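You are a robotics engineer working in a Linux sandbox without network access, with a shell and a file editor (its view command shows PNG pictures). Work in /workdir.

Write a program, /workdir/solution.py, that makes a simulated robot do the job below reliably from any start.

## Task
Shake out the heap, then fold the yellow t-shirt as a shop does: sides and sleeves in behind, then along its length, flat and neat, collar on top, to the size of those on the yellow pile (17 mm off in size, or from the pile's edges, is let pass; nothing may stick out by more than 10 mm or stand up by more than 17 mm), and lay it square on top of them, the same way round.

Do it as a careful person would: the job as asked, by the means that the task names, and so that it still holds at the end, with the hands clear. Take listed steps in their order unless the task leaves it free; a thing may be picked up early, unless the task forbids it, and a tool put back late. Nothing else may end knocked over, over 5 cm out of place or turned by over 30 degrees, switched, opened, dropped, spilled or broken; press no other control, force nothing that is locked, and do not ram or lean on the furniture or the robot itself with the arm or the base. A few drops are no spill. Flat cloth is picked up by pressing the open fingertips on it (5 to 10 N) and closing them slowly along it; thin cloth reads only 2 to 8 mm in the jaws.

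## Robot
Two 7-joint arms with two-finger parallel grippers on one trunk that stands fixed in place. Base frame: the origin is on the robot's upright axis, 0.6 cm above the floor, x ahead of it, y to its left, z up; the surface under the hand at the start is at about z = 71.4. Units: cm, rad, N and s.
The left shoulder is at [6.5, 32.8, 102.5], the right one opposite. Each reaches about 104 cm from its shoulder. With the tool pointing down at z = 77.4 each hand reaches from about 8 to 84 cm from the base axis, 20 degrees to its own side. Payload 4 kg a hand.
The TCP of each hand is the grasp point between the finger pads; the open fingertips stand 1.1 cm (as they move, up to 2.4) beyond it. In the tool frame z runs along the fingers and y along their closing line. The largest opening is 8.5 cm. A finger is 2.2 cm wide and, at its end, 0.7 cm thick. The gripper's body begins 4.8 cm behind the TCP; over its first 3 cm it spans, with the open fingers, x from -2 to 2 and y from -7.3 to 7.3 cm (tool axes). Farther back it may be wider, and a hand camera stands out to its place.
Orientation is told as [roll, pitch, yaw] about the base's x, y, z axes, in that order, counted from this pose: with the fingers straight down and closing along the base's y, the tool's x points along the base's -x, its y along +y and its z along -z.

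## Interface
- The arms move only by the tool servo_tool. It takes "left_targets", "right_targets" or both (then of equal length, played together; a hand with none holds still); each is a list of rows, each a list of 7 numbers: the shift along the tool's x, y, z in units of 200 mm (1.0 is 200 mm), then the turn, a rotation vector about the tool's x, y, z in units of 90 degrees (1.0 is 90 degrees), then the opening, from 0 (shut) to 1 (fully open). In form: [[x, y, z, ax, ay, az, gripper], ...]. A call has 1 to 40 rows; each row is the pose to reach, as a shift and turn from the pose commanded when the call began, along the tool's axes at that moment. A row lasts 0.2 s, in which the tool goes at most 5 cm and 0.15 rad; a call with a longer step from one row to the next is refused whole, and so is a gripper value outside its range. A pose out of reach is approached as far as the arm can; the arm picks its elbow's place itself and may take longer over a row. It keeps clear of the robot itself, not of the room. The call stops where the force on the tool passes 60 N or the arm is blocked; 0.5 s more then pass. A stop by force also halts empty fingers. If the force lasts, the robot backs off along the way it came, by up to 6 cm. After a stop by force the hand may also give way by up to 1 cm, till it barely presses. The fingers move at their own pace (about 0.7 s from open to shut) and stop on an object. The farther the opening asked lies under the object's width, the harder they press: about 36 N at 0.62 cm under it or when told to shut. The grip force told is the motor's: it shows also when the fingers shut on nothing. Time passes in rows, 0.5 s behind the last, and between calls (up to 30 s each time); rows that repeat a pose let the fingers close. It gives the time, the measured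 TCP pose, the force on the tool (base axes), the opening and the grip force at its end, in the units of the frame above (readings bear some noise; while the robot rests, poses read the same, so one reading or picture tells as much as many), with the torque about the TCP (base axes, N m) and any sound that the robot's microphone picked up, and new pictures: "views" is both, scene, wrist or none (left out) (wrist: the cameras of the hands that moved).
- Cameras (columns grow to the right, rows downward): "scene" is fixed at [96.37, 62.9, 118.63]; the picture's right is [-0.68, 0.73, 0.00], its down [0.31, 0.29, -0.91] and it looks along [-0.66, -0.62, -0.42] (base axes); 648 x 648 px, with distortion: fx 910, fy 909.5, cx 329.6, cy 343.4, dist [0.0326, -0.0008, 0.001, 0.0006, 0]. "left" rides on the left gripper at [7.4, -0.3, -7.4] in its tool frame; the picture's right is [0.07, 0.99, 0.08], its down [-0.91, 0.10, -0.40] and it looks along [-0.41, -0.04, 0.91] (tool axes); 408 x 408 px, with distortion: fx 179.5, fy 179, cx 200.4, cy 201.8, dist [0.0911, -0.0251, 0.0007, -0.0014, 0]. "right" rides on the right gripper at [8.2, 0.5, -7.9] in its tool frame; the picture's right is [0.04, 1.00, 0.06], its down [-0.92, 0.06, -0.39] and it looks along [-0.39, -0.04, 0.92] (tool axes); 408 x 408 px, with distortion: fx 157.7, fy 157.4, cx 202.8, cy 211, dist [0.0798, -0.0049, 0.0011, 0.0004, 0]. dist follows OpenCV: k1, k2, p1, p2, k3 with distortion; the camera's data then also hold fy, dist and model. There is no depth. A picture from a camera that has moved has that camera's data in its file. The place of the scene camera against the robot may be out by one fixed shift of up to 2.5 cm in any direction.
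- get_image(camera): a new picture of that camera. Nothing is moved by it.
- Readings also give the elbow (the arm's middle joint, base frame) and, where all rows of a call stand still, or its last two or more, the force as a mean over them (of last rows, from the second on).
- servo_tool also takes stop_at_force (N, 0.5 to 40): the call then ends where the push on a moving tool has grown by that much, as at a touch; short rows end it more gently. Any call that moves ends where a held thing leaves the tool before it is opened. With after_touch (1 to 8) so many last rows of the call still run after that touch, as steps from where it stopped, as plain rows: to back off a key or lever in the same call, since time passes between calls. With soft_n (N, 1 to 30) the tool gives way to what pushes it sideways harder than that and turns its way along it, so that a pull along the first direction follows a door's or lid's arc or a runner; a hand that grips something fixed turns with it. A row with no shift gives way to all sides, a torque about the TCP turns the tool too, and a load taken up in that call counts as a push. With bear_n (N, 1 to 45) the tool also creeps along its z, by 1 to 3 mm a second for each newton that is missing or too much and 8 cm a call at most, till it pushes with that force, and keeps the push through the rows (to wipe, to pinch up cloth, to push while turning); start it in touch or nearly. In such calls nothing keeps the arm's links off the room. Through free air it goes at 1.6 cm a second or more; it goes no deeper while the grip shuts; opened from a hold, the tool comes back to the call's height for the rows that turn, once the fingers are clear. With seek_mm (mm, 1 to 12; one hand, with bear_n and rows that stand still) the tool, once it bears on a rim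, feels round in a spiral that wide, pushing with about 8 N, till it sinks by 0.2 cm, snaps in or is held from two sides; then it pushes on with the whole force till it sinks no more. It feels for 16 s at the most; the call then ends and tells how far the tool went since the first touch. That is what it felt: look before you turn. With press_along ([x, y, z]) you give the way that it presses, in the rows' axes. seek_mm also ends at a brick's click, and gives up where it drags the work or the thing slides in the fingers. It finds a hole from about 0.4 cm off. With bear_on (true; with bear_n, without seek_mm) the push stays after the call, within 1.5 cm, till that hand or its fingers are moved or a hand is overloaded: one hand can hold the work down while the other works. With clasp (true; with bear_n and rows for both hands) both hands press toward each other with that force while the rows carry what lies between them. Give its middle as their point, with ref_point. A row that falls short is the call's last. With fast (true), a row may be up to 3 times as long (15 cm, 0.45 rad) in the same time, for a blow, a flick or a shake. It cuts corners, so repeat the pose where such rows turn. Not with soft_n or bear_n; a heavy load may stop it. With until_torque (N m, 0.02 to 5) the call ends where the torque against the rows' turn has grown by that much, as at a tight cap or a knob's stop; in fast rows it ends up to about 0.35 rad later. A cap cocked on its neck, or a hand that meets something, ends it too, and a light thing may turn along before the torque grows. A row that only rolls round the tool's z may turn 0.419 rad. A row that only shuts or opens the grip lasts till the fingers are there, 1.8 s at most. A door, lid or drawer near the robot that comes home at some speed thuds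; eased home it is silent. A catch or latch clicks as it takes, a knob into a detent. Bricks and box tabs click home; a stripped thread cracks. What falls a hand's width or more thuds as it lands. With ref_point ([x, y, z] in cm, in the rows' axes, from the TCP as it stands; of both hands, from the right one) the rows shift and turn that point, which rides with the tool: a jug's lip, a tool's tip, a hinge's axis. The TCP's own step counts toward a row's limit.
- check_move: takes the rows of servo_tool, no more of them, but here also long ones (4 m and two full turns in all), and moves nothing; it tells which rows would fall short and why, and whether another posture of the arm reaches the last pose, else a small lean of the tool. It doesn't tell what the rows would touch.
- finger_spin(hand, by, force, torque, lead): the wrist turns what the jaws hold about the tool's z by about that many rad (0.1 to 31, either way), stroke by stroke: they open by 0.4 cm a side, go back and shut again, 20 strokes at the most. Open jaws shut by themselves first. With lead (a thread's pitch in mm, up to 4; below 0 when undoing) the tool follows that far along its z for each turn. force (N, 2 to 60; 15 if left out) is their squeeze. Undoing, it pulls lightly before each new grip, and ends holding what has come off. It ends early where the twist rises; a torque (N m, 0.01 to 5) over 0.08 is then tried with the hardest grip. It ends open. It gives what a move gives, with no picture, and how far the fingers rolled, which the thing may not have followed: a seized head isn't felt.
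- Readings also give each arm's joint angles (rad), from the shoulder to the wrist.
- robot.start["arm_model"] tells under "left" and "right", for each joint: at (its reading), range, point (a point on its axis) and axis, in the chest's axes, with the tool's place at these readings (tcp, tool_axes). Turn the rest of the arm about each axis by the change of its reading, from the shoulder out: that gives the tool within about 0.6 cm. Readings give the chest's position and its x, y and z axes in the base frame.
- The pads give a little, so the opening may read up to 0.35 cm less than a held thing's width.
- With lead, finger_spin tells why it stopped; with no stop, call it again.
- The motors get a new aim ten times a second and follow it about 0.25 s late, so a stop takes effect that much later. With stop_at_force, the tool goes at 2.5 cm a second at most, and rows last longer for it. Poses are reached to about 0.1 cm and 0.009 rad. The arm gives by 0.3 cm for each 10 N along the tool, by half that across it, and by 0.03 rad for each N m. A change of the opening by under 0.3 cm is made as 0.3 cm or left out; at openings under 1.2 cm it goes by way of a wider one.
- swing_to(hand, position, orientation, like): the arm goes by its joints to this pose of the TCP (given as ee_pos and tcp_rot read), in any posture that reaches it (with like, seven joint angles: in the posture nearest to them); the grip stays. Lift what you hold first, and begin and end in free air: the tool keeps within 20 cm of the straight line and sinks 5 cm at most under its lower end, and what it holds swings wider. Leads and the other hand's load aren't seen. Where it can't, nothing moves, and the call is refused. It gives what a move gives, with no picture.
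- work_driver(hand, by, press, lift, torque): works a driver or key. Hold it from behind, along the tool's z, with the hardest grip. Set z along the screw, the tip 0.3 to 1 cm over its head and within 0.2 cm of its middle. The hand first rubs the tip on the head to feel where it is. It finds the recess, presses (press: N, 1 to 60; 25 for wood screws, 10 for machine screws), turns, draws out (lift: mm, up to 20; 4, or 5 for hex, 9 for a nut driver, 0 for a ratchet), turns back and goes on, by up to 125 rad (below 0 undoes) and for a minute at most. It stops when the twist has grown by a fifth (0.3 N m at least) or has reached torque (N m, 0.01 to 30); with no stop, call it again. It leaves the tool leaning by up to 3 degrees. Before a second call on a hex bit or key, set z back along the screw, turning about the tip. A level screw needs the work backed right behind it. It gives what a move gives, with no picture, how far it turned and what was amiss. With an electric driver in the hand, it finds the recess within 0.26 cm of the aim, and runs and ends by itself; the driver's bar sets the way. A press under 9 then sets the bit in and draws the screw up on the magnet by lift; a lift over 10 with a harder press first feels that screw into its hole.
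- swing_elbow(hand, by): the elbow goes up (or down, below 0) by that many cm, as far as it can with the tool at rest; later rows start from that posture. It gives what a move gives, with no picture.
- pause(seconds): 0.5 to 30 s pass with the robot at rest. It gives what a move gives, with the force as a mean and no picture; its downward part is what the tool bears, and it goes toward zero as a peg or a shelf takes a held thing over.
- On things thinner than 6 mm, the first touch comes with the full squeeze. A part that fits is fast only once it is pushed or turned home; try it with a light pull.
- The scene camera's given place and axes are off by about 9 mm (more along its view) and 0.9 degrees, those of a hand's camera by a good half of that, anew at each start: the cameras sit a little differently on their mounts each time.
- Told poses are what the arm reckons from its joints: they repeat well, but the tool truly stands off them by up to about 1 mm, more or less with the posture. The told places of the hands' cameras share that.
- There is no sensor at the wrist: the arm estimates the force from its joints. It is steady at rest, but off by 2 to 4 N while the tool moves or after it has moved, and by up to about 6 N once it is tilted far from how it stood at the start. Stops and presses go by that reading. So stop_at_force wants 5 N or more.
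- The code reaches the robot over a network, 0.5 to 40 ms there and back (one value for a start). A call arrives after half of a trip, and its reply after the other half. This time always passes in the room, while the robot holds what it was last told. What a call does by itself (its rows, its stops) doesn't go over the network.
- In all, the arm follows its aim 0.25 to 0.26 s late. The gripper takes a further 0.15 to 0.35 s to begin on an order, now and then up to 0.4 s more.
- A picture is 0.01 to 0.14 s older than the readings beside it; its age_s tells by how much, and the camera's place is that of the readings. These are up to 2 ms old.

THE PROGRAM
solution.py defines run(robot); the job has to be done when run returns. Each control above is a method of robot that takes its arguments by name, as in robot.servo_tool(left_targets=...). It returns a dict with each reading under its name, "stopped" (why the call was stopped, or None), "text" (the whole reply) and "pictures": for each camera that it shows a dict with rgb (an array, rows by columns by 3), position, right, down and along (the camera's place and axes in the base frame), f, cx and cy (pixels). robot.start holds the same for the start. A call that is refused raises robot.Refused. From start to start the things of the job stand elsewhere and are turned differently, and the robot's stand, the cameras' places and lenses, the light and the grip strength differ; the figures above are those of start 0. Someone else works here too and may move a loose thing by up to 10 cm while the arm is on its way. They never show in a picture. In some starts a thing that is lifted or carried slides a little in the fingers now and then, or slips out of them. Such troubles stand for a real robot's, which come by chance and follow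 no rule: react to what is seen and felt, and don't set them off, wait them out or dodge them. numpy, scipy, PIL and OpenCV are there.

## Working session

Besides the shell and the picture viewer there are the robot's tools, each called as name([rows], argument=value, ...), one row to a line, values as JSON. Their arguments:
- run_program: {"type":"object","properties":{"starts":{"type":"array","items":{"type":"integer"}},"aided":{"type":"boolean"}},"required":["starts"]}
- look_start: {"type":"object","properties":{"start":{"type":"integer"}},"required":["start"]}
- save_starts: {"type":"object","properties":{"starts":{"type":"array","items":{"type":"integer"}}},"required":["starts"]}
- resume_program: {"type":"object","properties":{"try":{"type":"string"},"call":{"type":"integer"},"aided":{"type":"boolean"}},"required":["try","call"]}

Start 0 reads:
time: 0.0
left_ee_pos: [41.25, 35.34, 108.62]
left_tcp_rot: [0.0, -0.002, 0.0]
left_contact_force: [0.0, 0.0, 0.0]
left_torque: [0.0, 0.0, 0.0]
left_opening: 8.53
left_grasp_force: 0.1
left_joint angles: [1.977, -0.618, 1.344, 1.651, 0.6, 1.634, 2.503]
left_elbow: [16.4, 54.5, 137.2]
right_ee_pos: [53.15, -11.47, 101.16]
right_tcp_rot: [0.0, 0.0, 0.0]
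right_contact_force: [0.0, 0.0, 0.0]
right_torque: [0.0, 0.0, 0.0]
right_opening: 8.53
right_grasp_force: 0.0
right_joint angles: [0.115, 0.59, -0.567, 1.248, 0.309, 1.388, 2.48]
right_elbow: [29.1, -31.02, 137.59]
chest position: [0.01, -0.01, 102.49]
chest axes: [[1.0, 0.0, 0.0], [0.0, 1.0, 0.0], [0.0, 0.0, 1.0]]
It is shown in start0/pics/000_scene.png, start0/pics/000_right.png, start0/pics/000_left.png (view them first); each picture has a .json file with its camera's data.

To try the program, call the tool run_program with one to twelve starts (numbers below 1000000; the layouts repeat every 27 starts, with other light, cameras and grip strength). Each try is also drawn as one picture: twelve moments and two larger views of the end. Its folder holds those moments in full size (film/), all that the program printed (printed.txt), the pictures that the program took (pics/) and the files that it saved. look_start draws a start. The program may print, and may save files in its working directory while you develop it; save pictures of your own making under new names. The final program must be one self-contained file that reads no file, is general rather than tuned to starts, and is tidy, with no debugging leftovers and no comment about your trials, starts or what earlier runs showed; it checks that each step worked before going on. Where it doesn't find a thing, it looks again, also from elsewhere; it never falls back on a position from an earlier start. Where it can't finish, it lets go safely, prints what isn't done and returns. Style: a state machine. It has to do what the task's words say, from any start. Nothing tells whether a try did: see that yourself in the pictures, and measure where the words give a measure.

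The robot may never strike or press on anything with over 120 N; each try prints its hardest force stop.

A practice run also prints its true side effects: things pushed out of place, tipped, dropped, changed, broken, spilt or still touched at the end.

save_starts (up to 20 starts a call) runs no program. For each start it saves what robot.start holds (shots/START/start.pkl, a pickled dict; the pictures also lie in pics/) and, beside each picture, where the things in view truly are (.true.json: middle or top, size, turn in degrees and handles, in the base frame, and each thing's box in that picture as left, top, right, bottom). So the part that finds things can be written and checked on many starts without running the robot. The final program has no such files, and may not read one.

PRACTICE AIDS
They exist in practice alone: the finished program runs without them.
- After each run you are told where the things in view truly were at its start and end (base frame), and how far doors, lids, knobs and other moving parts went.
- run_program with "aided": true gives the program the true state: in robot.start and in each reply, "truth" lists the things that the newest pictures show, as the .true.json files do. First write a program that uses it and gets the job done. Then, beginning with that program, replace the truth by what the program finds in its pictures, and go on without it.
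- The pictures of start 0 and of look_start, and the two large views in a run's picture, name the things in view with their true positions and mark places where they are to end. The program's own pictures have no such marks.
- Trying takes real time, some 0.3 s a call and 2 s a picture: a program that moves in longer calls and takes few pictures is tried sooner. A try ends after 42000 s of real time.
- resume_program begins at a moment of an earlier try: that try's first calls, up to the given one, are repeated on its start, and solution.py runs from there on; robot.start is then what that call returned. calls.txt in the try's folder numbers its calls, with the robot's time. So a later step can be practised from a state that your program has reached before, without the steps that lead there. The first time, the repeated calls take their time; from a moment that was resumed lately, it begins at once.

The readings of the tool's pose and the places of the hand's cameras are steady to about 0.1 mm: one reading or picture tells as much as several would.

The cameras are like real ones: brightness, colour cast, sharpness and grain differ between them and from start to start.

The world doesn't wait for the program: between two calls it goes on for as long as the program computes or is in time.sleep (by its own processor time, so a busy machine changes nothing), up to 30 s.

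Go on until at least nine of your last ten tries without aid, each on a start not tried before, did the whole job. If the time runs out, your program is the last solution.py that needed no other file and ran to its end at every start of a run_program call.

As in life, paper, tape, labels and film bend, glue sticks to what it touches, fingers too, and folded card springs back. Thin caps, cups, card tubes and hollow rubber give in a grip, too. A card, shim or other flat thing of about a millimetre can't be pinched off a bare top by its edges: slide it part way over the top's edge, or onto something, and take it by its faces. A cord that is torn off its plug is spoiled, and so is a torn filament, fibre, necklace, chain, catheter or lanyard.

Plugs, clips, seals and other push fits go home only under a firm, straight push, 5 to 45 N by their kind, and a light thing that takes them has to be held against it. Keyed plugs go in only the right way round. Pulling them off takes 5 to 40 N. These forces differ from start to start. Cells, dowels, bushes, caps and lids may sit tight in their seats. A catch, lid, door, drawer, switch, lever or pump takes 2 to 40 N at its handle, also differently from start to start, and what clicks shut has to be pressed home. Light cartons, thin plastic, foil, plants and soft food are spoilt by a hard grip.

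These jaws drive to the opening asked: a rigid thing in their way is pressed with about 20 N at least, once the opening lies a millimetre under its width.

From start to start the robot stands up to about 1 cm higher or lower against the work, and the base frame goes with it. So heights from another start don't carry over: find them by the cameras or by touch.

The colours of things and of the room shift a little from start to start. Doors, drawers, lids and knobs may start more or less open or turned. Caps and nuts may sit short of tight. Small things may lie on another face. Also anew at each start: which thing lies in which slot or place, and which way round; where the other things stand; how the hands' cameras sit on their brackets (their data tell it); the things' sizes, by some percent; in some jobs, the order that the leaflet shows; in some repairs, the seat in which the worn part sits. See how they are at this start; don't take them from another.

```bash
cd /workdir && ls -laR . | head -50 && cat start0/pics/*.json && nproc && free -g && python3 -c "import sys; print(sys.version)"; pip list 2>/dev/null
```

```text
.:
total 16
drwxr-xr-x  4 agent agent 4096 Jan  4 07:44 .
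drwxr-xr-x 22 root  root  4096 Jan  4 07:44 ..
drwxr-xr-x  2 agent agent 4096 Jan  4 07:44 pics
drwxr-xr-x  3 agent agent 4096 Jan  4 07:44 start0

./pics:
total 8
drwxr-xr-x 2 agent agent 4096 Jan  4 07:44 .
drwxr-xr-x 4 agent agent 4096 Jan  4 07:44 ..

./start0:
total 12
drwxr-xr-x 3 agent agent 4096 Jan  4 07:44 .
drwxr-xr-x 4 agent agent 4096 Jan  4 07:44 ..
drwxr-xr-x 2 agent agent 4096 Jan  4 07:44 pics

./start0/pics:
total 1080
drwxr-xr-x 2 agent agent   4096 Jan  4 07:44 .
drwxr-xr-x 3 agent agent   4096 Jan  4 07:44 ..
-rw-r--r-- 1 agent agent    277 Jan  1  1970 000_left.json
-rw-r--r-- 1 agent agent 233941 Jan  1  1970 000_left.png
-rw-r--r-- 1 agent agent    277 Jan  1  1970 000_right.json
-rw-r--r-- 1 agent agent 250776 Jan  1  1970 000_right.png
-rw-r--r-- 1 agent agent    272 Jan  1  1970 000_scene.json
-rw-r--r-- 1 agent agent 591332 Jan  1  1970 000_scene.png
{"position": [33.85, 35.06, 116.02], "right": [-0.0733, 0.9942, -0.0797], "down": [0.9103, 0.0993, 0.4018], "along": [0.4073, -0.0431, -0.9123], "f": 179.5, "cx": 200.4, "cy": 201.8, "fy": 179.0, "dist": [0.0911, -0.0251, 0.0007, -0.0014, 0], "model": "radial", "age_s": 0.024}{"position": [44.84, -10.99, 109.08], "right": [-0.0431, 0.9973, -0.0607], "down": [0.9211, 0.0631, 0.3841], "along": [0.3869, -0.0394, -0.9213], "f": 157.7, "cx": 202.8, "cy": 211.0, "fy": 157.4, "dist": [0.0798, -0.0049, 0.0011, 0.0004, 0], "model": "radial", "age_s": 0.032}{"position": [96.37, 62.9, 118.63], "right": [-0.6837, 0.7298, 0.0], "down": [0.3059, 0.2866, -0.9079], "along": [-0.6626, -0.6207, -0.4192], "f": 910.0, "cx": 329.6, "cy": 343.4, "fy": 909.5, "dist": [0.0326, -0.0008, 0.001, 0.0006, 0], "model": "radial", "age_s": 0.048}2
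               total        used        free      shared  buff/cache   available
Mem:               3           0           3           0           0           3
Swap:              0           0           0
3.13.15 (main, Aug  5 2026, 12:25:43) [GCC 15.3.0]
```

View /workdir/start0/pics/000_scene.png

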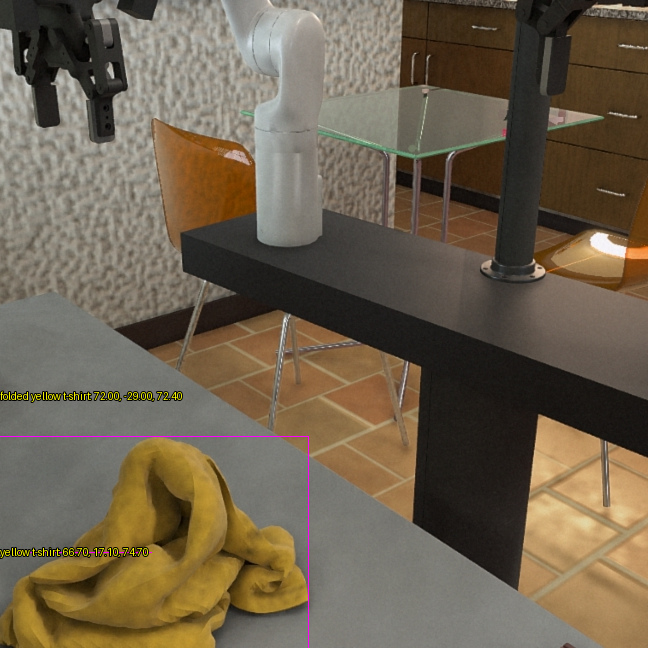

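View /workdir/start0/pics/000_right.png

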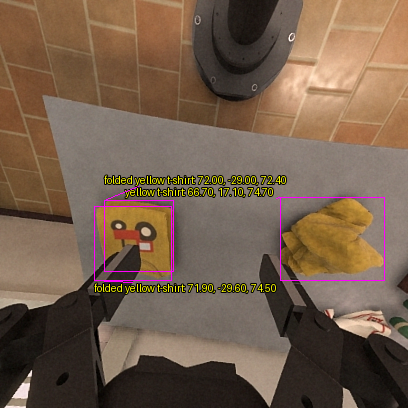

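View /workdir/start0/pics/000_left.png

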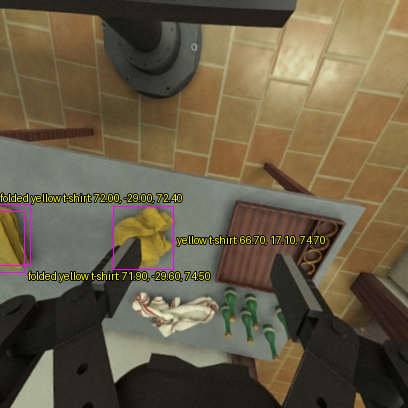

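save_starts(starts=[0,1,2,3,4,5,6,7,8,9,10,11,12,13])

```text
shots/0: start.pkl, pics/000_scene.true.json, pics/000_right.true.json, pics/000_left.true.json
shots/1: start.pkl, pics/000_scene.true.json, pics/000_right.true.json, pics/000_left.true.json
shots/2: start.pkl, pics/000_scene.true.json, pics/000_right.true.json, pics/000_left.true.json
shots/3: start.pkl, pics/000_scene.true.json, pics/000_right.true.json, pics/000_left.true.json
shots/4: start.pkl, pics/000_scene.true.json, pics/000_right.true.json, pics/000_left.true.json
shots/5: start.pkl, pics/000_scene.true.json, pics/000_right.true.json, pics/000_left.true.json
shots/6: start.pkl, pics/000_scene.true.json, pics/000_right.true.json, pics/000_left.true.json
shots/7: start.pkl, pics/000_scene.true.json, pics/000_right.true.json, pics/000_left.true.json
shots/8: start.pkl, pics/000_scene.true.json, pics/000_right.true.json, pics/000_left.true.json
shots/9: start.pkl, pics/000_scene.true.json, pics/000_right.true.json, pics/000_left.true.json
shots/10: start.pkl, pics/000_scene.true.json, pics/000_right.true.json, pics/000_left.true.json
shots/11: start.pkl, pics/000_scene.true.json, pics/000_right.true.json, pics/000_left.true.json
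shots/12: start.pkl, pics/000_scene.true.json, pics/000_right.true.json, pics/000_left.true.json
shots/13: start.pkl, pics/000_scene.true.json, pics/000_right.true.json, pics/000_left.true.json
```

```bash
cd /workdir && mkdir -p tools view && cat > tools/summ.py <<'E'
import pickle, json, glob, numpy as np, cv2, sys
from PIL import Image
ss=sorted(int(p.split('/')[1]) for p in glob.glob('shots/*/start.pkl'))
for s in ss:
    d=pickle.load(open(f'shots/{s}/start.pkl','rb'))
    if s==0:
        for k,v in d.items():
            if k!='pictures': print(k,':',v)
        print({k:(v if k!='rgb' else v.shape) for k,v in d['pictures']['left'].items()})
    seen={}
    for c in ['left','right','scene']:
        for t in json.load(open(f'shots/{s}/pics/000_{c}.true.json'))['things']:
            t.pop('box',None); seen[json.dumps(t)]=t
    print(s, d['left_ee_pos'], d['right_ee_pos'], d['pictures']['scene']['position'], d['pictures']['scene']['along'], [ (p['f'],p['rgb'].shape[:2]) for p in d['pictures'].values()])
    for t in seen.values(): print('    ',t)
E
python3 tools/summ.py
cat > tools/mont.py <<'E'
import sys, numpy as np, cv2
out=sys.argv[1]; cols=int(sys.argv[2]); size=int(sys.argv[3]); fs=sys.argv[4:]
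ims=[]
for f in fs:
    im=cv2.imread(f); h,w=im.shape[:2]; s=size/max(h,w)
    im=cv2.resize(im,None,fx=s,fy=s,interpolation=cv2.INTER_AREA if s<1 else cv2.INTER_CUBIC)
    cv2.putText(im,'/'.join(f.replace('/pics','').split('/')[-2:]),(3,12),0,0.4,(255,255,255),1)
    ims.append(im)
H=max(i.shape[0] for i in ims); W=max(i.shape[1] for i in ims)
rows=(len(ims)+cols-1)//cols
M=np.zeros((rows*H,cols*W,3),np.uint8)
for k,i in enumerate(ims):
    M[k//cols*H:k//cols*H+i.shape[0],k%cols*W:k%cols*W+i.shape[1]]=i
cv2.imwrite(out,M)
E
python3 tools/mont.py view/a.png 6 330 $(for s in 1 2 3 4 5 6 7 8; do echo shots/$s/pics/000_{scene,right,left}.png; done)
```

```text
stopped : None
text : time: 0.0
left_ee_pos: [41.25, 35.34, 108.62]
left_tcp_rot: [0.0, -0.002, 0.0]
left_contact_force: [0.0, 0.0, 0.0]
left_torque: [0.0, 0.0, 0.0]
left_opening: 8.53
left_grasp_force: 0.1
left_joint angles: [1.977, -0.618, 1.344, 1.651, 0.6, 1.634, 2.503]
left_elbow: [16.4, 54.5, 137.2]
right_ee_pos: [53.15, -11.47, 101.16]
right_tcp_rot: [0.0, 0.0, 0.0]
right_contact_force: [0.0, 0.0, 0.0]
right_torque: [0.0, 0.0, 0.0]
right_opening: 8.53
right_grasp_force: 0.0
right_joint angles: [0.115, 0.59, -0.567, 1.248, 0.309, 1.388, 2.48]
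right_elbow: [29.1, -31.02, 137.59]
chest position: [0.01, -0.01, 102.49]
chest axes: [[1.0, 0.0, 0.0], [0.0, 1.0, 0.0], [0.0, 0.0, 1.0]]
time : 0.0
left_ee_pos : [41.25, 35.34, 108.62]
left_tcp_rot : [0.0, -0.002, 0.0]
left_contact_force : [0.0, 0.0, 0.0]
left_torque : [0.0, 0.0, 0.0]
left_opening : 8.53
left_grasp_force : 0.1
left_joint angles : [1.977, -0.618, 1.344, 1.651, 0.6, 1.634, 2.503]
left_elbow : [16.4, 54.5, 137.2]
right_ee_pos : [53.15, -11.47, 101.16]
right_tcp_rot : [0.0, 0.0, 0.0]
right_contact_force : [0.0, 0.0, 0.0]
right_torque : [0.0, 0.0, 0.0]
right_opening : 8.53
right_grasp_force : 0.0
right_joint angles : [0.115, 0.59, -0.567, 1.248, 0.309, 1.388, 2.48]
right_elbow : [29.1, -31.02, 137.59]
chest position : [0.01, -0.01, 102.49]
chest axes : [[1.0, 0.0, 0.0], [0.0, 1.0, 0.0], [0.0, 0.0, 1.0]]
arm_model : {'left': {'at': [1.97728, -0.61715, 1.34408, 1.65108, 0.60092, 1.63363, 2.50315], 'range': [[-3.05433, 3.05433], [-2.19911, 2.19911], [-3.05433, 3.05433], [0.03491, 2.53073], [-3.05433, 3.05433], [-2.04204, 2.04204], [-3.05433, 3.05433]], 'point': [[6.0, 33.0, -12.84], [6.49, 32.79, 0.0], [11.89, 43.72, 17.16], [16.37, 54.49, 34.68], [32.75, 41.69, 36.37], [41.23, 35.38, 37.06], [41.24, 35.35, 20.31]], 'axis': [[0.0, 0.0, -1.0], [0.9185, -0.3954, 0.0], [0.2288, 0.5315, 0.8156], [0.5207, 0.641, -0.5638], [0.8015, -0.5945, 0.0643], [0.5957, 0.8032, 0.0004], [0.0014, -0.0005, -1.0]], 'slides': [False, False, False, False, False, False, False], 'tcp': [41.26, 35.35, 6.11], 'tool_axes': [[-1.0, -0.0002, -0.0014], [-0.0002, 1.0, -0.0005], [0.0014, -0.0005, -1.0]]}, 'right': {'at': [0.11502, 0.59044, -0.5681, 1.24791, 0.30927, 1.38719, 2.48081], 'range': [[-3.05433, 3.05433], [-2.19911, 2.19911], [-3.05433, 3.05433], [0.03491, 2.53073], [-3.05433, 3.05433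], [-2.04204, 2.04204], [-3.05433, 3.05433]], 'point': [[6.0, -33.0, -12.84], [6.06, -33.53, 0.0], [17.77, -32.82, 17.48], [29.06, -30.98, 35.14], [44.9, -17.9, 31.55], [53.12, -11.5, 29.63], [53.12, -11.47, 12.88]], 'axis': [[0.0, 0.0, 1.0], [-0.1148, 0.9934, 0.0], [-0.5531, -0.0639, -0.8307], [-0.5407, 0.7861, 0.2995], [-0.7766, -0.6033, 0.1815], [-0.6135, 0.7897, 0.0002], [-0.0008, -0.0009, 1.0]], 'slides': [False, False, False, False, False, False, False], 'tcp': [53.13, -11.46, -1.32], 'tool_axes': [[-1.0, 0.0004, -0.0008], [0.0004, 1.0, 0.0009], [0.0008, 0.0009, -1.0]]}}
{'position': array([ 33.85,  35.06, 116.02]), 'right': array([-0.0733,  0.9942, -0.0797]), 'down': array([0.9103, 0.0993, 0.4018]), 'along': array([ 0.4073, -0.0431, -0.9123]), 'f': 179.5, 'cx': 200.4, 'cy': 201.8, 'fy': 179.0, 'dist': array([ 0.0911, -0.0251,  0.0007, -0.0014,  0.    ]), 'model': 'radial', 'age_s': 0.024, 'rgb': (408, 408, 3)}
0 [41.25, 35.34, 108.62] [53.15, -11.47, 101.16] [ 96.37  62.9  118.63] [-0.6626 -0.6207 -0.4192] [(910.0, (648, 648)), (157.7, (408, 408)), (179.5, (408, 408))]
     {'name': 'yellow t-shirt', 'centre': [66.7, 17.1, 74.7], 'corners': [[66.5, 8.0, 72.4], [77.8, 14.8, 72.5], [59.9, 25.9, 72.0], [56.1, 18.7, 72.8]], 'top_z': 83.7, 'own_corners': [[68.9, 20.1, 71.5], [69.6, 15.3, 71.6], [66.9, 10.8, 71.5], [59.6, 23.9, 71.5]], 'lies_open': 0.19, 'neck': [66.5, 12.3, 74.8]}
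     {'name': 'folded yellow t-shirt', 'centre': [71.9, -29.6, 74.5], 'size': [18.9, 22.9, 2.1], 'yaw': -91.0, 'tilt': 0, 'foot_top_z': [73.5, 75.5]}
     {'name': 'folded yellow t-shirt', 'centre': [72.0, -29.0, 72.4], 'size': [18.9, 22.9, 2.1], 'yaw': -94.0, 'tilt': 0, 'foot_top_z': [71.1, 73.6]}
1 [47.59, 47.2, 102.98] [37.55, -2.12, 102.88] [ 88.75  83.28 106.39] [-0.556  -0.7988 -0.2299] [(865.8, (648, 648)), (154.2, (408, 408)), (179.8, (408, 408))]
     {'name': 'yellow t-shirt', 'centre': [66.7, 26.9, 74.0], 'corners': [[69.3, 17.2, 72.0], [76.8, 27.8, 74.4], [63.0, 38.3, 71.9], [57.3, 23.0, 72.4]], 'top_z': 81.7, 'own_corners': [[64.8, 34.6, 71.2], [66.6, 29.4, 71.2], [73.4, 21.3, 71.2], [57.4, 27.8, 71.2]], 'lies_open': 0.2, 'neck': [70.4, 20.9, 72.8]}
     {'name': 'welcome tray', 'centre': [55.1, 69.6, 72.2], 'size': [27.4, 28.4, 2.4], 'yaw': -84.0, 'tilt': 0, 'foot_top_z': [71.0, 73.4]}
     {'name': 'brandy flask', 'centre': [74.7, 66.4, 75.9], 'size': [3.6, 3.6, 9.8], 'yaw': -84.0, 'tilt': 0, 'foot_top_z': [71.0, 80.8]}
2 [33.98, 50.56, 108.4] [37.61, 0.45, 106.27] [ 12.61  90.37 106.72] [ 0.4582 -0.8661 -0.1997] [(883.2, (648, 648)), (167.2, (408, 408)), (182.7, (408, 408))]
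     {'name': 'yellow t-shirt', 'centre': [54.2, 41.7, 75.6], 'corners': [[57.6, 33.7, 75.8], [65.3, 38.5, 73.0], [50.5, 52.4, 73.8], [42.3, 46.6, 73.4]], 'top_z': 80.6, 'own_corners': [[51.4, 39.6, 72.9], [51.6, 42.4, 73.3], [50.5, 52.4, 73.8], [62.4, 38.9, 72.9]], 'lies_open': 0.19, 'neck': [54.8, 44.7, 78.8]}
     {'name': 'welcome tray', 'centre': [43.5, 76.7, 74.0], 'size': [27.4, 28.4, 2.4], 'yaw': -74.0, 'tilt': 0, 'foot_top_z': [72.8, 75.2]}
3 [49.43, 38.6, 105.03] [37.61, -0.06, 109.21] [ 84.3   78.24 105.88] [-0.5095 -0.8369 -0.2002] [(901.0, (648, 648)), (189.7, (408, 408)), (159.0, (408, 408))]
     {'name': 'yellow t-shirt', 'centre': [62.3, 23.3, 75.6], 'corners': [[63.0, 13.9, 73.7], [74.4, 22.0, 72.9], [63.6, 33.1, 73.1], [51.4, 24.2, 74.1]], 'top_z': 83.6, 'own_corners': [[64.6, 28.0, 72.8], [65.9, 23.0, 72.9], [63.0, 16.7, 72.7], [55.6, 27.5, 72.7]], 'lies_open': 0.19, 'neck': [62.1, 17.9, 75.4]}
     {'name': 'welcome tray', 'centre': [59.4, 63.2, 73.8], 'size': [27.4, 28.4, 2.4], 'yaw': -89.0, 'tilt': 0, 'foot_top_z': [72.6, 75.0]}
     {'name': 'folded yellow t-shirt', 'centre': [61.0, -15.4, 75.8], 'size': [18.9, 22.9, 2.1], 'yaw': -59.0, 'tilt': 0, 'foot_top_z': [74.7, 76.8]}
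     {'name': 'brandy flask', 'centre': [78.7, 53.4, 77.5], 'size': [3.6, 3.6, 9.8], 'yaw': -83.0, 'tilt': 0, 'foot_top_z': [72.6, 82.4]}
     {'name': 'folded yellow t-shirt', 'centre': [60.6, -15.6, 73.6], 'size': [18.9, 22.9, 2.1], 'yaw': -62.0, 'tilt': 0, 'foot_top_z': [72.4, 74.9]}
4 [43.89, 44.77, 105.76] [37.62, -0.63, 103.45] [ 57.17 -45.21 105.23] [-0.153   0.9755 -0.158 ] [(865.8, (648, 648)), (182.0, (408, 408)), (197.4, (408, 408))]
     {'name': 'yellow t-shirt', 'centre': [63.8, 26.1, 75.9], 'corners': [[58.7, 17.1, 73.0], [75.4, 26.5, 73.6], [62.8, 35.6, 73.6], [53.8, 24.0, 77.9]], 'top_z': 84.3, 'own_corners': [[68.8, 27.6, 72.8], [67.6, 30.0, 72.8], [58.3, 21.4, 72.8], [73.1, 25.8, 72.8]], 'lies_open': 0.19, 'neck': [65.1, 25.4, 72.9]}
     {'name': 'folded yellow t-shirt', 'centre': [61.5, -5.5, 75.8], 'size': [18.9, 22.9, 2.1], 'yaw': -55.0, 'tilt': 0, 'foot_top_z': [74.7, 76.8]}
     {'name': 'folded yellow t-shirt', 'centre': [61.1, -5.7, 73.7], 'size': [18.9, 22.9, 2.1], 'yaw': -58.0, 'tilt': 0, 'foot_top_z': [72.4, 74.9]}
     {'name': 'welcome tray', 'centre': [53.1, 69.0, 73.9], 'size': [27.4, 28.4, 2.4], 'yaw': -84.0, 'tilt': 0, 'foot_top_z': [72.7, 75.1]}
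5 [37.52, 2.24, 102.39] [51.58, -49.33, 103.86] [ -1.85 -77.79 106.88] [ 0.6862  0.7126 -0.1463] [(829.8, (648, 648)), (177.2, (408, 408)), (189.3, (408, 408))]
     {'name': 'yellow t-shirt', 'centre': [70.7, -23.9, 75.7], 'corners': [[69.9, -36.0, 73.1], [79.0, -30.9, 73.1], [75.4, -18.1, 79.0], [62.1, -18.2, 72.7]], 'top_z': 81.5, 'own_corners': [[65.6, -23.6, 72.7], [70.1, -21.1, 75.4], [71.0, -34.3, 72.7], [66.8, -17.8, 72.7]], 'lies_open': 0.18, 'neck': [77.7, -30.6, 73.1]}
     {'name': 'folded yellow t-shirt', 'centre': [43.8, -45.8, 75.7], 'size': [18.9, 22.9, 2.1], 'yaw': -95.0, 'tilt': 0, 'foot_top_z': [74.7, 76.7]}
     {'name': 'folded yellow t-shirt', 'centre': [43.4, -45.6, 73.6], 'size': [18.9, 22.9, 2.1], 'yaw': -98.0, 'tilt': 0, 'foot_top_z': [72.3, 74.8]}
6 [47.42, 39.37, 102.44] [45.75, -4.82, 99.45] [ 94.86 -29.04 104.57] [-0.7323  0.6513 -0.1987] [(892.1, (648, 648)), (194.0, (408, 408)), (199.2, (408, 408))]
     {'name': 'yellow t-shirt', 'centre': [63.0, 19.2, 74.7], 'corners': [[60.1, 9.7, 71.6], [76.6, 15.1, 72.0], [70.6, 26.4, 71.9], [53.4, 24.7, 73.6]], 'top_z': 82.6, 'own_corners': [[66.0, 21.6, 71.6], [66.9, 18.7, 73.3], [57.5, 14.7, 71.6], [74.7, 14.3, 71.6]], 'lies_open': 0.22, 'neck': [62.3, 11.1, 72.0]}
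     {'name': 'folded yellow t-shirt', 'centre': [68.2, -18.0, 74.6], 'size': [18.9, 22.9, 2.1], 'yaw': -95.0, 'tilt': 0, 'foot_top_z': [73.5, 75.6]}
     {'name': 'folded yellow t-shirt', 'centre': [68.0, -18.1, 72.4], 'size': [18.9, 22.9, 2.1], 'yaw': -98.0, 'tilt': 0, 'foot_top_z': [71.2, 73.7]}
     {'name': 'welcome tray', 'centre': [51.9, 66.8, 72.6], 'size': [27.4, 28.4, 2.4], 'yaw': -80.0, 'tilt': 0, 'foot_top_z': [71.4, 73.8]}
7 [44.83, 54.93, 109.53] [45.81, -3.75, 99.2] [ 82.33  95.4  105.91] [-0.4642 -0.8674 -0.1794] [(865.8, (648, 648)), (180.4, (408, 408)), (179.0, (408, 408))]
     {'name': 'yellow t-shirt', 'centre': [66.0, 29.2, 75.5], 'corners': [[66.5, 15.6, 72.9], [78.6, 29.8, 73.3], [67.3, 40.3, 74.1], [55.6, 33.1, 72.5]], 'top_z': 83.3, 'own_corners': [[66.7, 36.1, 72.5], [69.7, 31.3, 72.5], [62.6, 24.7, 72.9], [63.0, 33.1, 72.5]], 'lies_open': 0.21, 'neck': [63.5, 18.0, 73.0]}
     {'name': 'folded yellow t-shirt', 'centre': [65.1, -18.8, 75.5], 'size': [18.9, 22.9, 2.1], 'yaw': -83.0, 'tilt': 0, 'foot_top_z': [74.4, 76.5]}
     {'name': 'folded yellow t-shirt', 'centre': [64.9, -18.6, 73.4], 'size': [18.9, 22.9, 2.1], 'yaw': -85.0, 'tilt': 0, 'foot_top_z': [72.1, 74.6]}
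     {'name': 'welcome tray', 'centre': [50.3, 66.9, 73.6], 'size': [27.4, 28.4, 2.4], 'yaw': -81.0, 'tilt': 0, 'foot_top_z': [72.4, 74.8]}
8 [46.9, 52.7, 107.41] [37.49, 3.23, 106.44] [ -2.92  75.49 113.63] [ 0.7052 -0.6562 -0.2685] [(827.8, (648, 648)), (188.5, (408, 408)), (181.1, (408, 408))]
     {'name': 'yellow t-shirt', 'centre': [59.7, 27.9, 73.4], 'corners': [[70.9, 19.3, 71.8], [72.4, 30.7, 71.4], [48.0, 34.8, 72.1], [53.9, 20.0, 72.7]], 'top_z': 78.6, 'own_corners': [[58.2, 37.4, 71.4], [60.9, 33.4, 72.8], [48.8, 34.3, 72.9], [69.1, 21.1, 71.3]], 'lies_open': 0.25, 'neck': [53.9, 35.4, 71.3]}
     {'name': 'welcome tray', 'centre': [55.3, 67.8, 72.4], 'size': [27.4, 28.4, 2.4], 'yaw': -84.0, 'tilt': 0, 'foot_top_z': [71.2, 73.6]}
     {'name': 'brandy flask', 'centre': [75.2, 59.6, 76.1], 'size': [3.6, 3.6, 9.8], 'yaw': -86.0, 'tilt': 0, 'foot_top_z': [71.2, 81.0]}
     {'name': 'folded yellow t-shirt', 'centre': [66.6, -4.4, 74.3], 'size': [18.9, 22.9, 2.1], 'yaw': -108.0, 'tilt': 0, 'foot_top_z': [73.3, 75.4]}
9 [48.85, 33.53, 106.99] [45.44, -6.71, 106.94] [ 96.24  98.44 127.11] [-0.4412 -0.8306 -0.3397] [(910.0, (648, 648)), (166.1, (408, 408)), (181.5, (408, 408))]
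     {'name': 'yellow t-shirt', 'centre': [64.7, 12.3, 74.5], 'corners': [[63.9, 1.0, 71.9], [75.1, 5.2, 71.8], [65.7, 24.4, 72.2], [53.7, 19.9, 72.9]], 'top_z': 82.5, 'own_corners': [[62.3, 5.9, 71.8], [65.1, 10.6, 73.3], [71.8, 3.2, 71.8], [58.0, 23.7, 71.8]], 'lies_open': 0.24, 'neck': [72.5, 13.0, 72.0]}
     {'name': 'folded yellow t-shirt', 'centre': [57.9, -26.3, 74.8], 'size': [18.9, 22.9, 2.1], 'yaw': -104.0, 'tilt': 0, 'foot_top_z': [73.7, 75.8]}
     {'name': 'folded yellow t-shirt', 'centre': [57.7, -26.4, 72.7], 'size': [18.9, 22.9, 2.1], 'yaw': -106.0, 'tilt': 0, 'foot_top_z': [71.4, 73.9]}
     {'name': 'welcome tray', 'centre': [58.8, 53.5, 72.9], 'size': [27.4, 28.4, 2.4], 'yaw': -98.0, 'tilt': 0, 'foot_top_z': [71.7, 74.1]}
10 [46.67, 61.72, 98.77] [37.65, 0.08, 102.62] [ 80.33  96.61 118.21] [-0.4302 -0.8308 -0.3531] [(883.2, (648, 648)), (186.5, (408, 408)), (187.7, (408, 408))]
     {'name': 'yellow t-shirt', 'centre': [65.6, 29.6, 74.3], 'corners': [[61.7, 19.7, 72.2], [76.4, 27.7, 71.5], [68.0, 38.4, 73.0], [55.7, 28.1, 72.3]], 'top_z': 83.4, 'own_corners': [[68.8, 34.5, 71.4], [69.3, 28.7, 73.7], [57.5, 31.4, 71.4], [69.1, 23.6, 71.4]], 'lies_open': 0.2, 'neck': [55.9, 26.2, 72.0]}
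     {'name': 'welcome tray', 'centre': [48.3, 71.5, 72.5], 'size': [27.4, 28.4, 2.4], 'yaw': -80.0, 'tilt': 0, 'foot_top_z': [71.3, 73.7]}
     {'name': 'brandy flask', 'centre': [68.4, 65.5, 76.2], 'size': [3.6, 3.6, 9.8], 'yaw': -76.0, 'tilt': 0, 'foot_top_z': [71.3, 81.1]}
     {'name': 'brandy flask', 'centre': [67.0, 74.7, 76.2], 'size': [3.6, 3.6, 9.8], 'yaw': -61.0, 'tilt': 0, 'foot_top_z': [71.3, 81.1]}
     {'name': 'brandy flask', 'centre': [72.9, 69.7, 76.2], 'size': [3.6, 3.6, 9.8], 'yaw': -85.0, 'tilt': 0, 'foot_top_z': [71.3, 81.1]}
     {'name': 'brandy flask', 'centre': [66.3, 87.9, 76.2], 'size': [3.6, 3.6, 9.8], 'yaw': -74.0, 'tilt': 0, 'foot_top_z': [71.3, 81.1]}
     {'name': 'brandy flask', 'centre': [76.5, 76.0, 76.2], 'size': [3.6, 3.6, 9.8], 'yaw': -27.0, 'tilt': 0, 'foot_top_z': [71.3, 81.1]}
     {'name': 'folded yellow t-shirt', 'centre': [65.6, -11.0, 74.4], 'size': [18.9, 22.9, 2.1], 'yaw': -70.0, 'tilt': 0, 'foot_top_z': [73.3, 75.4]}
     {'name': 'folded yellow t-shirt', 'centre': [65.4, -10.0, 72.3], 'size': [18.9, 22.9, 2.1], 'yaw': -72.0, 'tilt': 0, 'foot_top_z': [71.0, 73.5]}
11 [45.45, 29.84, 107.13] [44.58, -11.14, 109.13] [ 87.24 -43.64 104.57] [-0.6292  0.7563 -0.1795] [(865.8, (648, 648)), (183.5, (408, 408)), (185.1, (408, 408))]
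     {'name': 'yellow t-shirt', 'centre': [59.0, 11.1, 75.3], 'corners': [[59.8, 0.9, 74.0], [70.0, 10.2, 73.4], [61.2, 22.8, 73.1], [48.0, 13.8, 72.9]], 'top_z': 84.2, 'own_corners': [[60.7, 22.1, 72.5], [59.0, 16.3, 72.5], [61.4, 3.5, 72.5], [49.3, 13.2, 72.5]], 'lies_open': 0.22, 'neck': [61.9, 4.1, 74.1]}
     {'name': 'folded yellow t-shirt', 'centre': [67.0, -21.1, 75.5], 'size': [18.9, 22.9, 2.1], 'yaw': -94.0, 'tilt': 0, 'foot_top_z': [74.4, 76.5]}
     {'name': 'folded yellow t-shirt', 'centre': [66.9, -21.1, 73.3], 'size': [18.9, 22.9, 2.1], 'yaw': -96.0, 'tilt': 0, 'foot_top_z': [72.1, 74.6]}
     {'name': 'welcome tray', 'centre': [58.0, 54.4, 73.5], 'size': [27.4, 28.4, 2.4], 'yaw': -86.0, 'tilt': 0, 'foot_top_z': [72.3, 74.7]}
12 [44.85, 60.4, 104.88] [37.6, 1.5, 105.09] [ 90.7  -25.03 112.62] [-0.6724  0.6925 -0.2613] [(789.8, (648, 648)), (202.0, (408, 408)), (161.5, (408, 408))]
     {'name': 'yellow t-shirt', 'centre': [58.4, 43.4, 74.6], 'corners': [[60.4, 32.4, 72.9], [69.5, 41.4, 73.4], [53.9, 55.5, 73.6], [45.8, 50.8, 72.6]], 'top_z': 80.4, 'own_corners': [[54.9, 47.9, 72.3], [54.7, 51.7, 72.3], [63.3, 50.0, 75.4], [63.1, 47.0, 72.2]], 'lies_open': 0.22, 'neck': [61.0, 39.9, 77.7]}
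     {'name': 'welcome tray', 'centre': [47.6, 75.7, 73.3], 'size': [27.4, 28.4, 2.4], 'yaw': -78.0, 'tilt': 0, 'foot_top_z': [72.1, 74.5]}
     {'name': 'brandy flask', 'centre': [68.4, 70.6, 77.0], 'size': [3.6, 3.6, 9.8], 'yaw': -46.0, 'tilt': 0, 'foot_top_z': [72.1, 81.9]}
     {'name': 'brandy flask', 'centre': [66.1, 81.3, 77.0], 'size': [3.6, 3.6, 9.8], 'yaw': -78.0, 'tilt': 0, 'foot_top_z': [72.1, 81.9]}
13 [43.68, 53.46, 109.02] [37.55, 1.39, 100.97] [ -3.2   75.16 108.19] [ 0.7185 -0.671  -0.1834] [(844.4, (648, 648)), (175.4, (408, 408)), (184.0, (408, 408))]
     {'name': 'yellow t-shirt', 'centre': [63.0, 27.7, 75.0], 'corners': [[68.5, 20.2, 73.9], [71.9, 32.8, 73.1], [52.4, 35.3, 72.7], [51.0, 26.9, 73.6]], 'top_z': 81.5, 'own_corners': [[60.6, 26.3, 72.2], [57.8, 31.5, 72.3], [58.5, 35.8, 73.2], [67.6, 28.5, 72.2]], 'lies_open': 0.2, 'neck': [66.2, 29.0, 79.7]}
     {'name': 'folded yellow t-shirt', 'centre': [66.5, -6.1, 75.2], 'size': [18.9, 22.9, 2.1], 'yaw': -59.0, 'tilt': 0, 'foot_top_z': [74.2, 76.2]}
     {'name': 'folded yellow t-shirt', 'centre': [66.1, -6.1, 73.1], 'size': [18.9, 22.9, 2.1], 'yaw': -62.0, 'tilt': 0, 'foot_top_z': [71.8, 74.3]}
     {'name': 'welcome tray', 'centre': [53.9, 72.3, 73.3], 'size': [27.4, 28.4, 2.4], 'yaw': -89.0, 'tilt': 0, 'foot_top_z': [72.1, 74.5]}
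```

View /workdir/view/a.png

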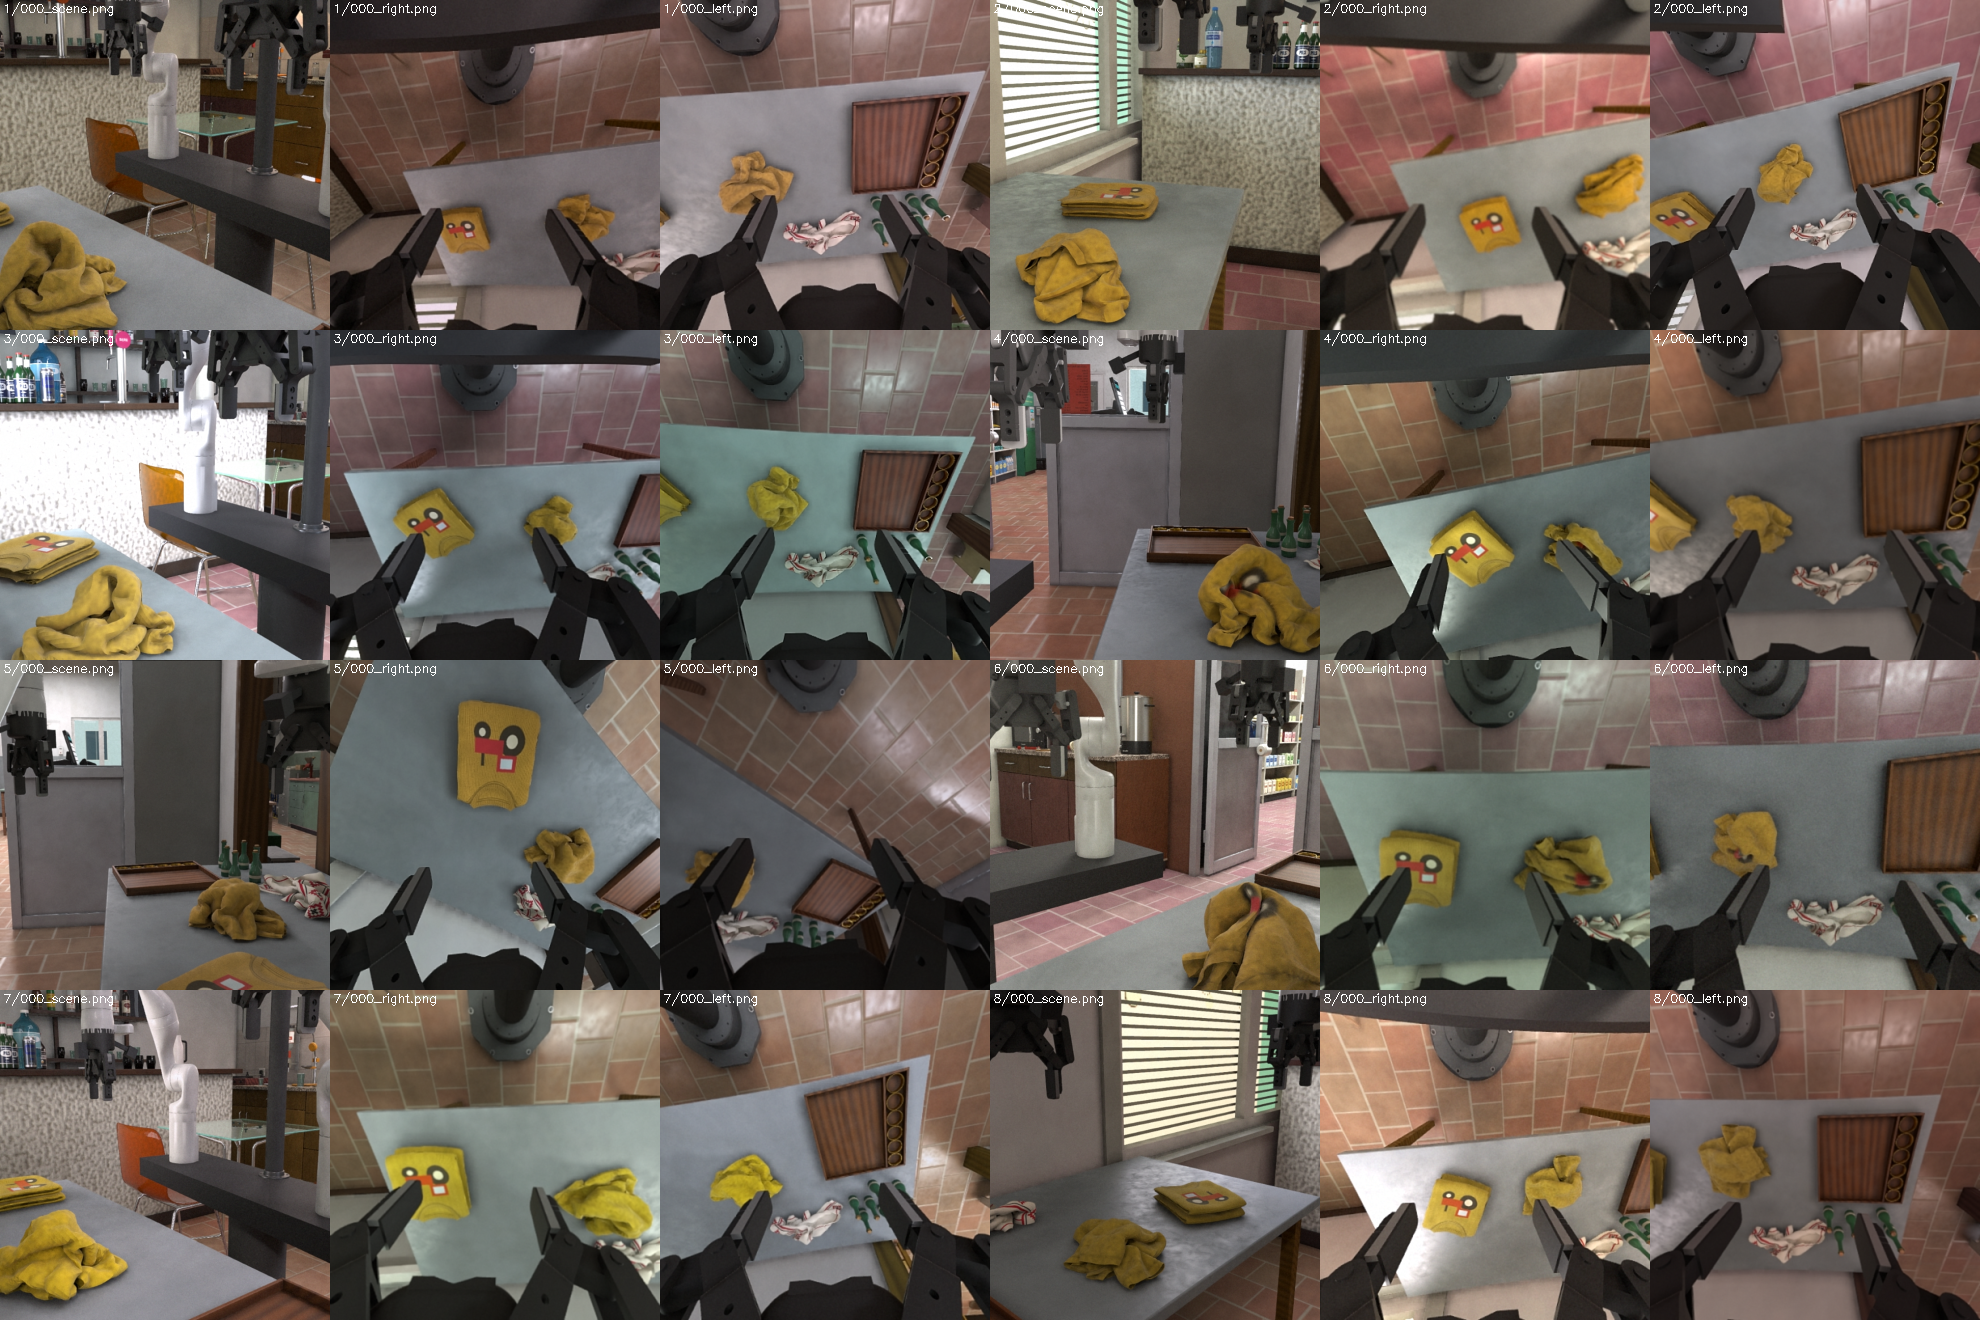

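save_starts(starts=[14,15,16,17,18,19,20,21,22,23,24,25,26])

```text
shots/14: start.pkl, pics/000_scene.true.json, pics/000_right.true.json, pics/000_left.true.json
shots/15: start.pkl, pics/000_scene.true.json, pics/000_right.true.json, pics/000_left.true.json
shots/16: start.pkl, pics/000_scene.true.json, pics/000_right.true.json, pics/000_left.true.json
shots/17: start.pkl, pics/000_scene.true.json, pics/000_right.true.json, pics/000_left.true.json
shots/18: start.pkl, pics/000_scene.true.json, pics/000_right.true.json, pics/000_left.true.json
shots/19: start.pkl, pics/000_scene.true.json, pics/000_right.true.json, pics/000_left.true.json
shots/20: start.pkl, pics/000_scene.true.json, pics/000_right.true.json, pics/000_left.true.json
shots/21: start.pkl, pics/000_scene.true.json, pics/000_right.true.json, pics/000_left.true.json
shots/22: start.pkl, pics/000_scene.true.json, pics/000_right.true.json, pics/000_left.true.json
shots/23: start.pkl, pics/000_scene.true.json, pics/000_right.true.json, pics/000_left.true.json
shots/24: start.pkl, pics/000_scene.true.json, pics/000_right.true.json, pics/000_left.true.json
shots/25: start.pkl, pics/000_scene.true.json, pics/000_right.true.json, pics/000_left.true.json
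shots/26: start.pkl, pics/000_scene.true.json, pics/000_right.true.json, pics/000_left.true.json
```

```bash
cd /workdir && cat > tools/top.py <<'E'
import pickle, json, glob, numpy as np, cv2, sys
def project(p,P):
    d=P-p['position']; z=d@p['along']; z=np.maximum(z,1e-3)
    x=d@p['right']/z; y=d@p['down']/z
    k1,k2,p1,p2,k3=p['dist']; r2=x*x+y*y
    f=1+k1*r2+k2*r2*r2+k3*r2**3
    xd=x*f+2*p1*x*y+p2*(r2+2*x*x); yd=y*f+p1*(r2+2*y*y)+2*p2*x*y
    u=xd*p['f']+p['cx']; v=yd*p['fy']+p['cy']
    u[r2>3.2]=-100
    return u,v
ss=sorted(int(p.split('/')[1]) for p in glob.glob('shots/*/start.pkl'))
ims=[]
for s in ss[:27]:
    d=pickle.load(open(f'shots/{s}/start.pkl','rb'))
    seen={}
    for c in ['left','right','scene']:
        for t in json.load(open(f'shots/{s}/pics/000_{c}.true.json'))['things']:
            t.pop('box',None); seen[json.dumps(t)]=t
    sh=[t for t in seen.values() if t['name']=='yellow t-shirt'][0]
    pl=[(t['centre'],t['yaw'],t['size']) for t in seen.values() if t['name'].startswith('folded')]
    print(s,sh['centre'],sh['lies_open'],pl, set(t['name'] for t in seen.values())-{'yellow t-shirt','folded yellow t-shirt','welcome tray','brandy flask'})
    z=min(c[2] for c in sh['own_corners'])-.2
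    k=1.8
    X,Y=np.meshgrid(125-np.arange(int(130*k))/k,110-np.arange(int(210*k))/k,indexing='ij')
    P=np.stack([X,Y,X*0+z],-1)
    out=np.zeros(X.shape+(3,),np.uint8)
    for c in ['left','right']:
        p=d['pictures'][c]; u,v=project(p,P)
        im=cv2.remap(p['rgb'],u.astype('f4'),v.astype('f4'),cv2.INTER_LINEAR)
        m=(out.max(-1)<70)&(im.max(-1)>out.max(-1)); out[m]=im[m]
    out=out[...,::-1].copy()
    for y in (-33,33): cv2.circle(out,(int((110-y)*k),int(119*k)),4,(0,255,0),-1); cv2.circle(out,(int((110-y)*k),int(119*k)),int(74*k),(0,255,0),1)
    cv2.putText(out,str(s),(3,15),0,.6,(255,255,255),2)
    ims.append(out)
while len(ims)%5: ims.append(ims[0]*0)
cv2.imwrite('view/a.png',np.vstack([np.hstack(ims[i:i+5]) for i in range(0,len(ims),5)]))
E
python3 tools/top.py
```

```text
0 [66.7, 17.1, 74.7] 0.19 [([71.9, -29.6, 74.5], -91.0, [18.9, 22.9, 2.1]), ([72.0, -29.0, 72.4], -94.0, [18.9, 22.9, 2.1])] set()
1 [66.7, 26.9, 74.0] 0.2 [] set()
2 [54.2, 41.7, 75.6] 0.19 [] set()
3 [62.3, 23.3, 75.6] 0.19 [([61.0, -15.4, 75.8], -59.0, [18.9, 22.9, 2.1]), ([60.6, -15.6, 73.6], -62.0, [18.9, 22.9, 2.1])] set()
4 [63.8, 26.1, 75.9] 0.19 [([61.5, -5.5, 75.8], -55.0, [18.9, 22.9, 2.1]), ([61.1, -5.7, 73.7], -58.0, [18.9, 22.9, 2.1])] set()
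5 [70.7, -23.9, 75.7] 0.18 [([43.8, -45.8, 75.7], -95.0, [18.9, 22.9, 2.1]), ([43.4, -45.6, 73.6], -98.0, [18.9, 22.9, 2.1])] set()
6 [63.0, 19.2, 74.7] 0.22 [([68.2, -18.0, 74.6], -95.0, [18.9, 22.9, 2.1]), ([68.0, -18.1, 72.4], -98.0, [18.9, 22.9, 2.1])] set()
7 [66.0, 29.2, 75.5] 0.21 [([65.1, -18.8, 75.5], -83.0, [18.9, 22.9, 2.1]), ([64.9, -18.6, 73.4], -85.0, [18.9, 22.9, 2.1])] set()
8 [59.7, 27.9, 73.4] 0.25 [([66.6, -4.4, 74.3], -108.0, [18.9, 22.9, 2.1])] set()
9 [64.7, 12.3, 74.5] 0.24 [([57.9, -26.3, 74.8], -104.0, [18.9, 22.9, 2.1]), ([57.7, -26.4, 72.7], -106.0, [18.9, 22.9, 2.1])] set()
10 [65.6, 29.6, 74.3] 0.2 [([65.6, -11.0, 74.4], -70.0, [18.9, 22.9, 2.1]), ([65.4, -10.0, 72.3], -72.0, [18.9, 22.9, 2.1])] set()
11 [59.0, 11.1, 75.3] 0.22 [([67.0, -21.1, 75.5], -94.0, [18.9, 22.9, 2.1]), ([66.9, -21.1, 73.3], -96.0, [18.9, 22.9, 2.1])] set()
12 [58.4, 43.4, 74.6] 0.22 [] set()
13 [63.0, 27.7, 75.0] 0.2 [([66.5, -6.1, 75.2], -59.0, [18.9, 22.9, 2.1]), ([66.1, -6.1, 73.1], -62.0, [18.9, 22.9, 2.1])] set()
14 [64.9, 28.2, 73.6] 0.25 [] set()
15 [52.2, 41.7, 74.7] 0.24 [] set()
16 [64.6, 18.1, 75.3] 0.2 [] set()
17 [59.0, 24.7, 75.6] 0.22 [([70.1, -13.3, 75.8], -77.0, [18.9, 22.9, 2.1]), ([70.0, -12.5, 73.7], -79.0, [18.9, 22.9, 2.1])] set()
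18 [55.5, 39.9, 75.6] 0.2 [([63.6, -1.1, 75.8], -66.0, [18.9, 22.9, 2.1]), ([63.3, -0.2, 73.7], -68.0, [18.9, 22.9, 2.1])] set()
19 [68.6, 20.6, 74.6] 0.22 [([62.7, -18.7, 75.3], -99.0, [18.9, 22.9, 2.1]), ([62.6, -18.5, 73.2], -101.0, [18.9, 22.9, 2.1])] set()
20 [56.5, 42.8, 74.6] 0.24 [([70.1, 4.8, 75.3], -98.0, [18.9, 22.9, 2.1]), ([69.7, 5.5, 73.1], -101.0, [18.9, 22.9, 2.1])] {'embroidered towel'}
21 [64.5, 31.1, 74.9] 0.18 [] set()
22 [54.9, 18.4, 74.2] 0.25 [([57.9, -18.8, 74.6], -84.0, [18.9, 22.9, 2.1]), ([57.9, -18.1, 72.4], -86.0, [18.9, 22.9, 2.1])] {'embroidered towel'}
23 [61.5, 16.7, 75.1] 0.2 [([55.0, -28.4, 75.0], -100.0, [18.9, 22.9, 2.1]), ([54.9, -28.1, 72.9], -102.0, [18.9, 22.9, 2.1])] set()
24 [69.2, 16.9, 75.6] 0.19 [([61.9, -22.1, 75.9], -69.0, [18.9, 22.9, 2.1]), ([61.4, -22.2, 73.8], -71.0, [18.9, 22.9, 2.1])] set()
25 [67.1, 14.6, 74.7] 0.19 [([63.1, -31.3, 74.7], -109.0, [18.9, 22.9, 2.1]), ([63.0, -31.4, 72.6], -111.0, [18.9, 22.9, 2.1])] set()
26 [58.5, 13.9, 74.9] 0.17 [([67.1, -17.2, 74.6], -55.0, [18.9, 22.9, 2.1]), ([66.6, -17.4, 72.5], -58.0, [18.9, 22.9, 2.1])] set()
```

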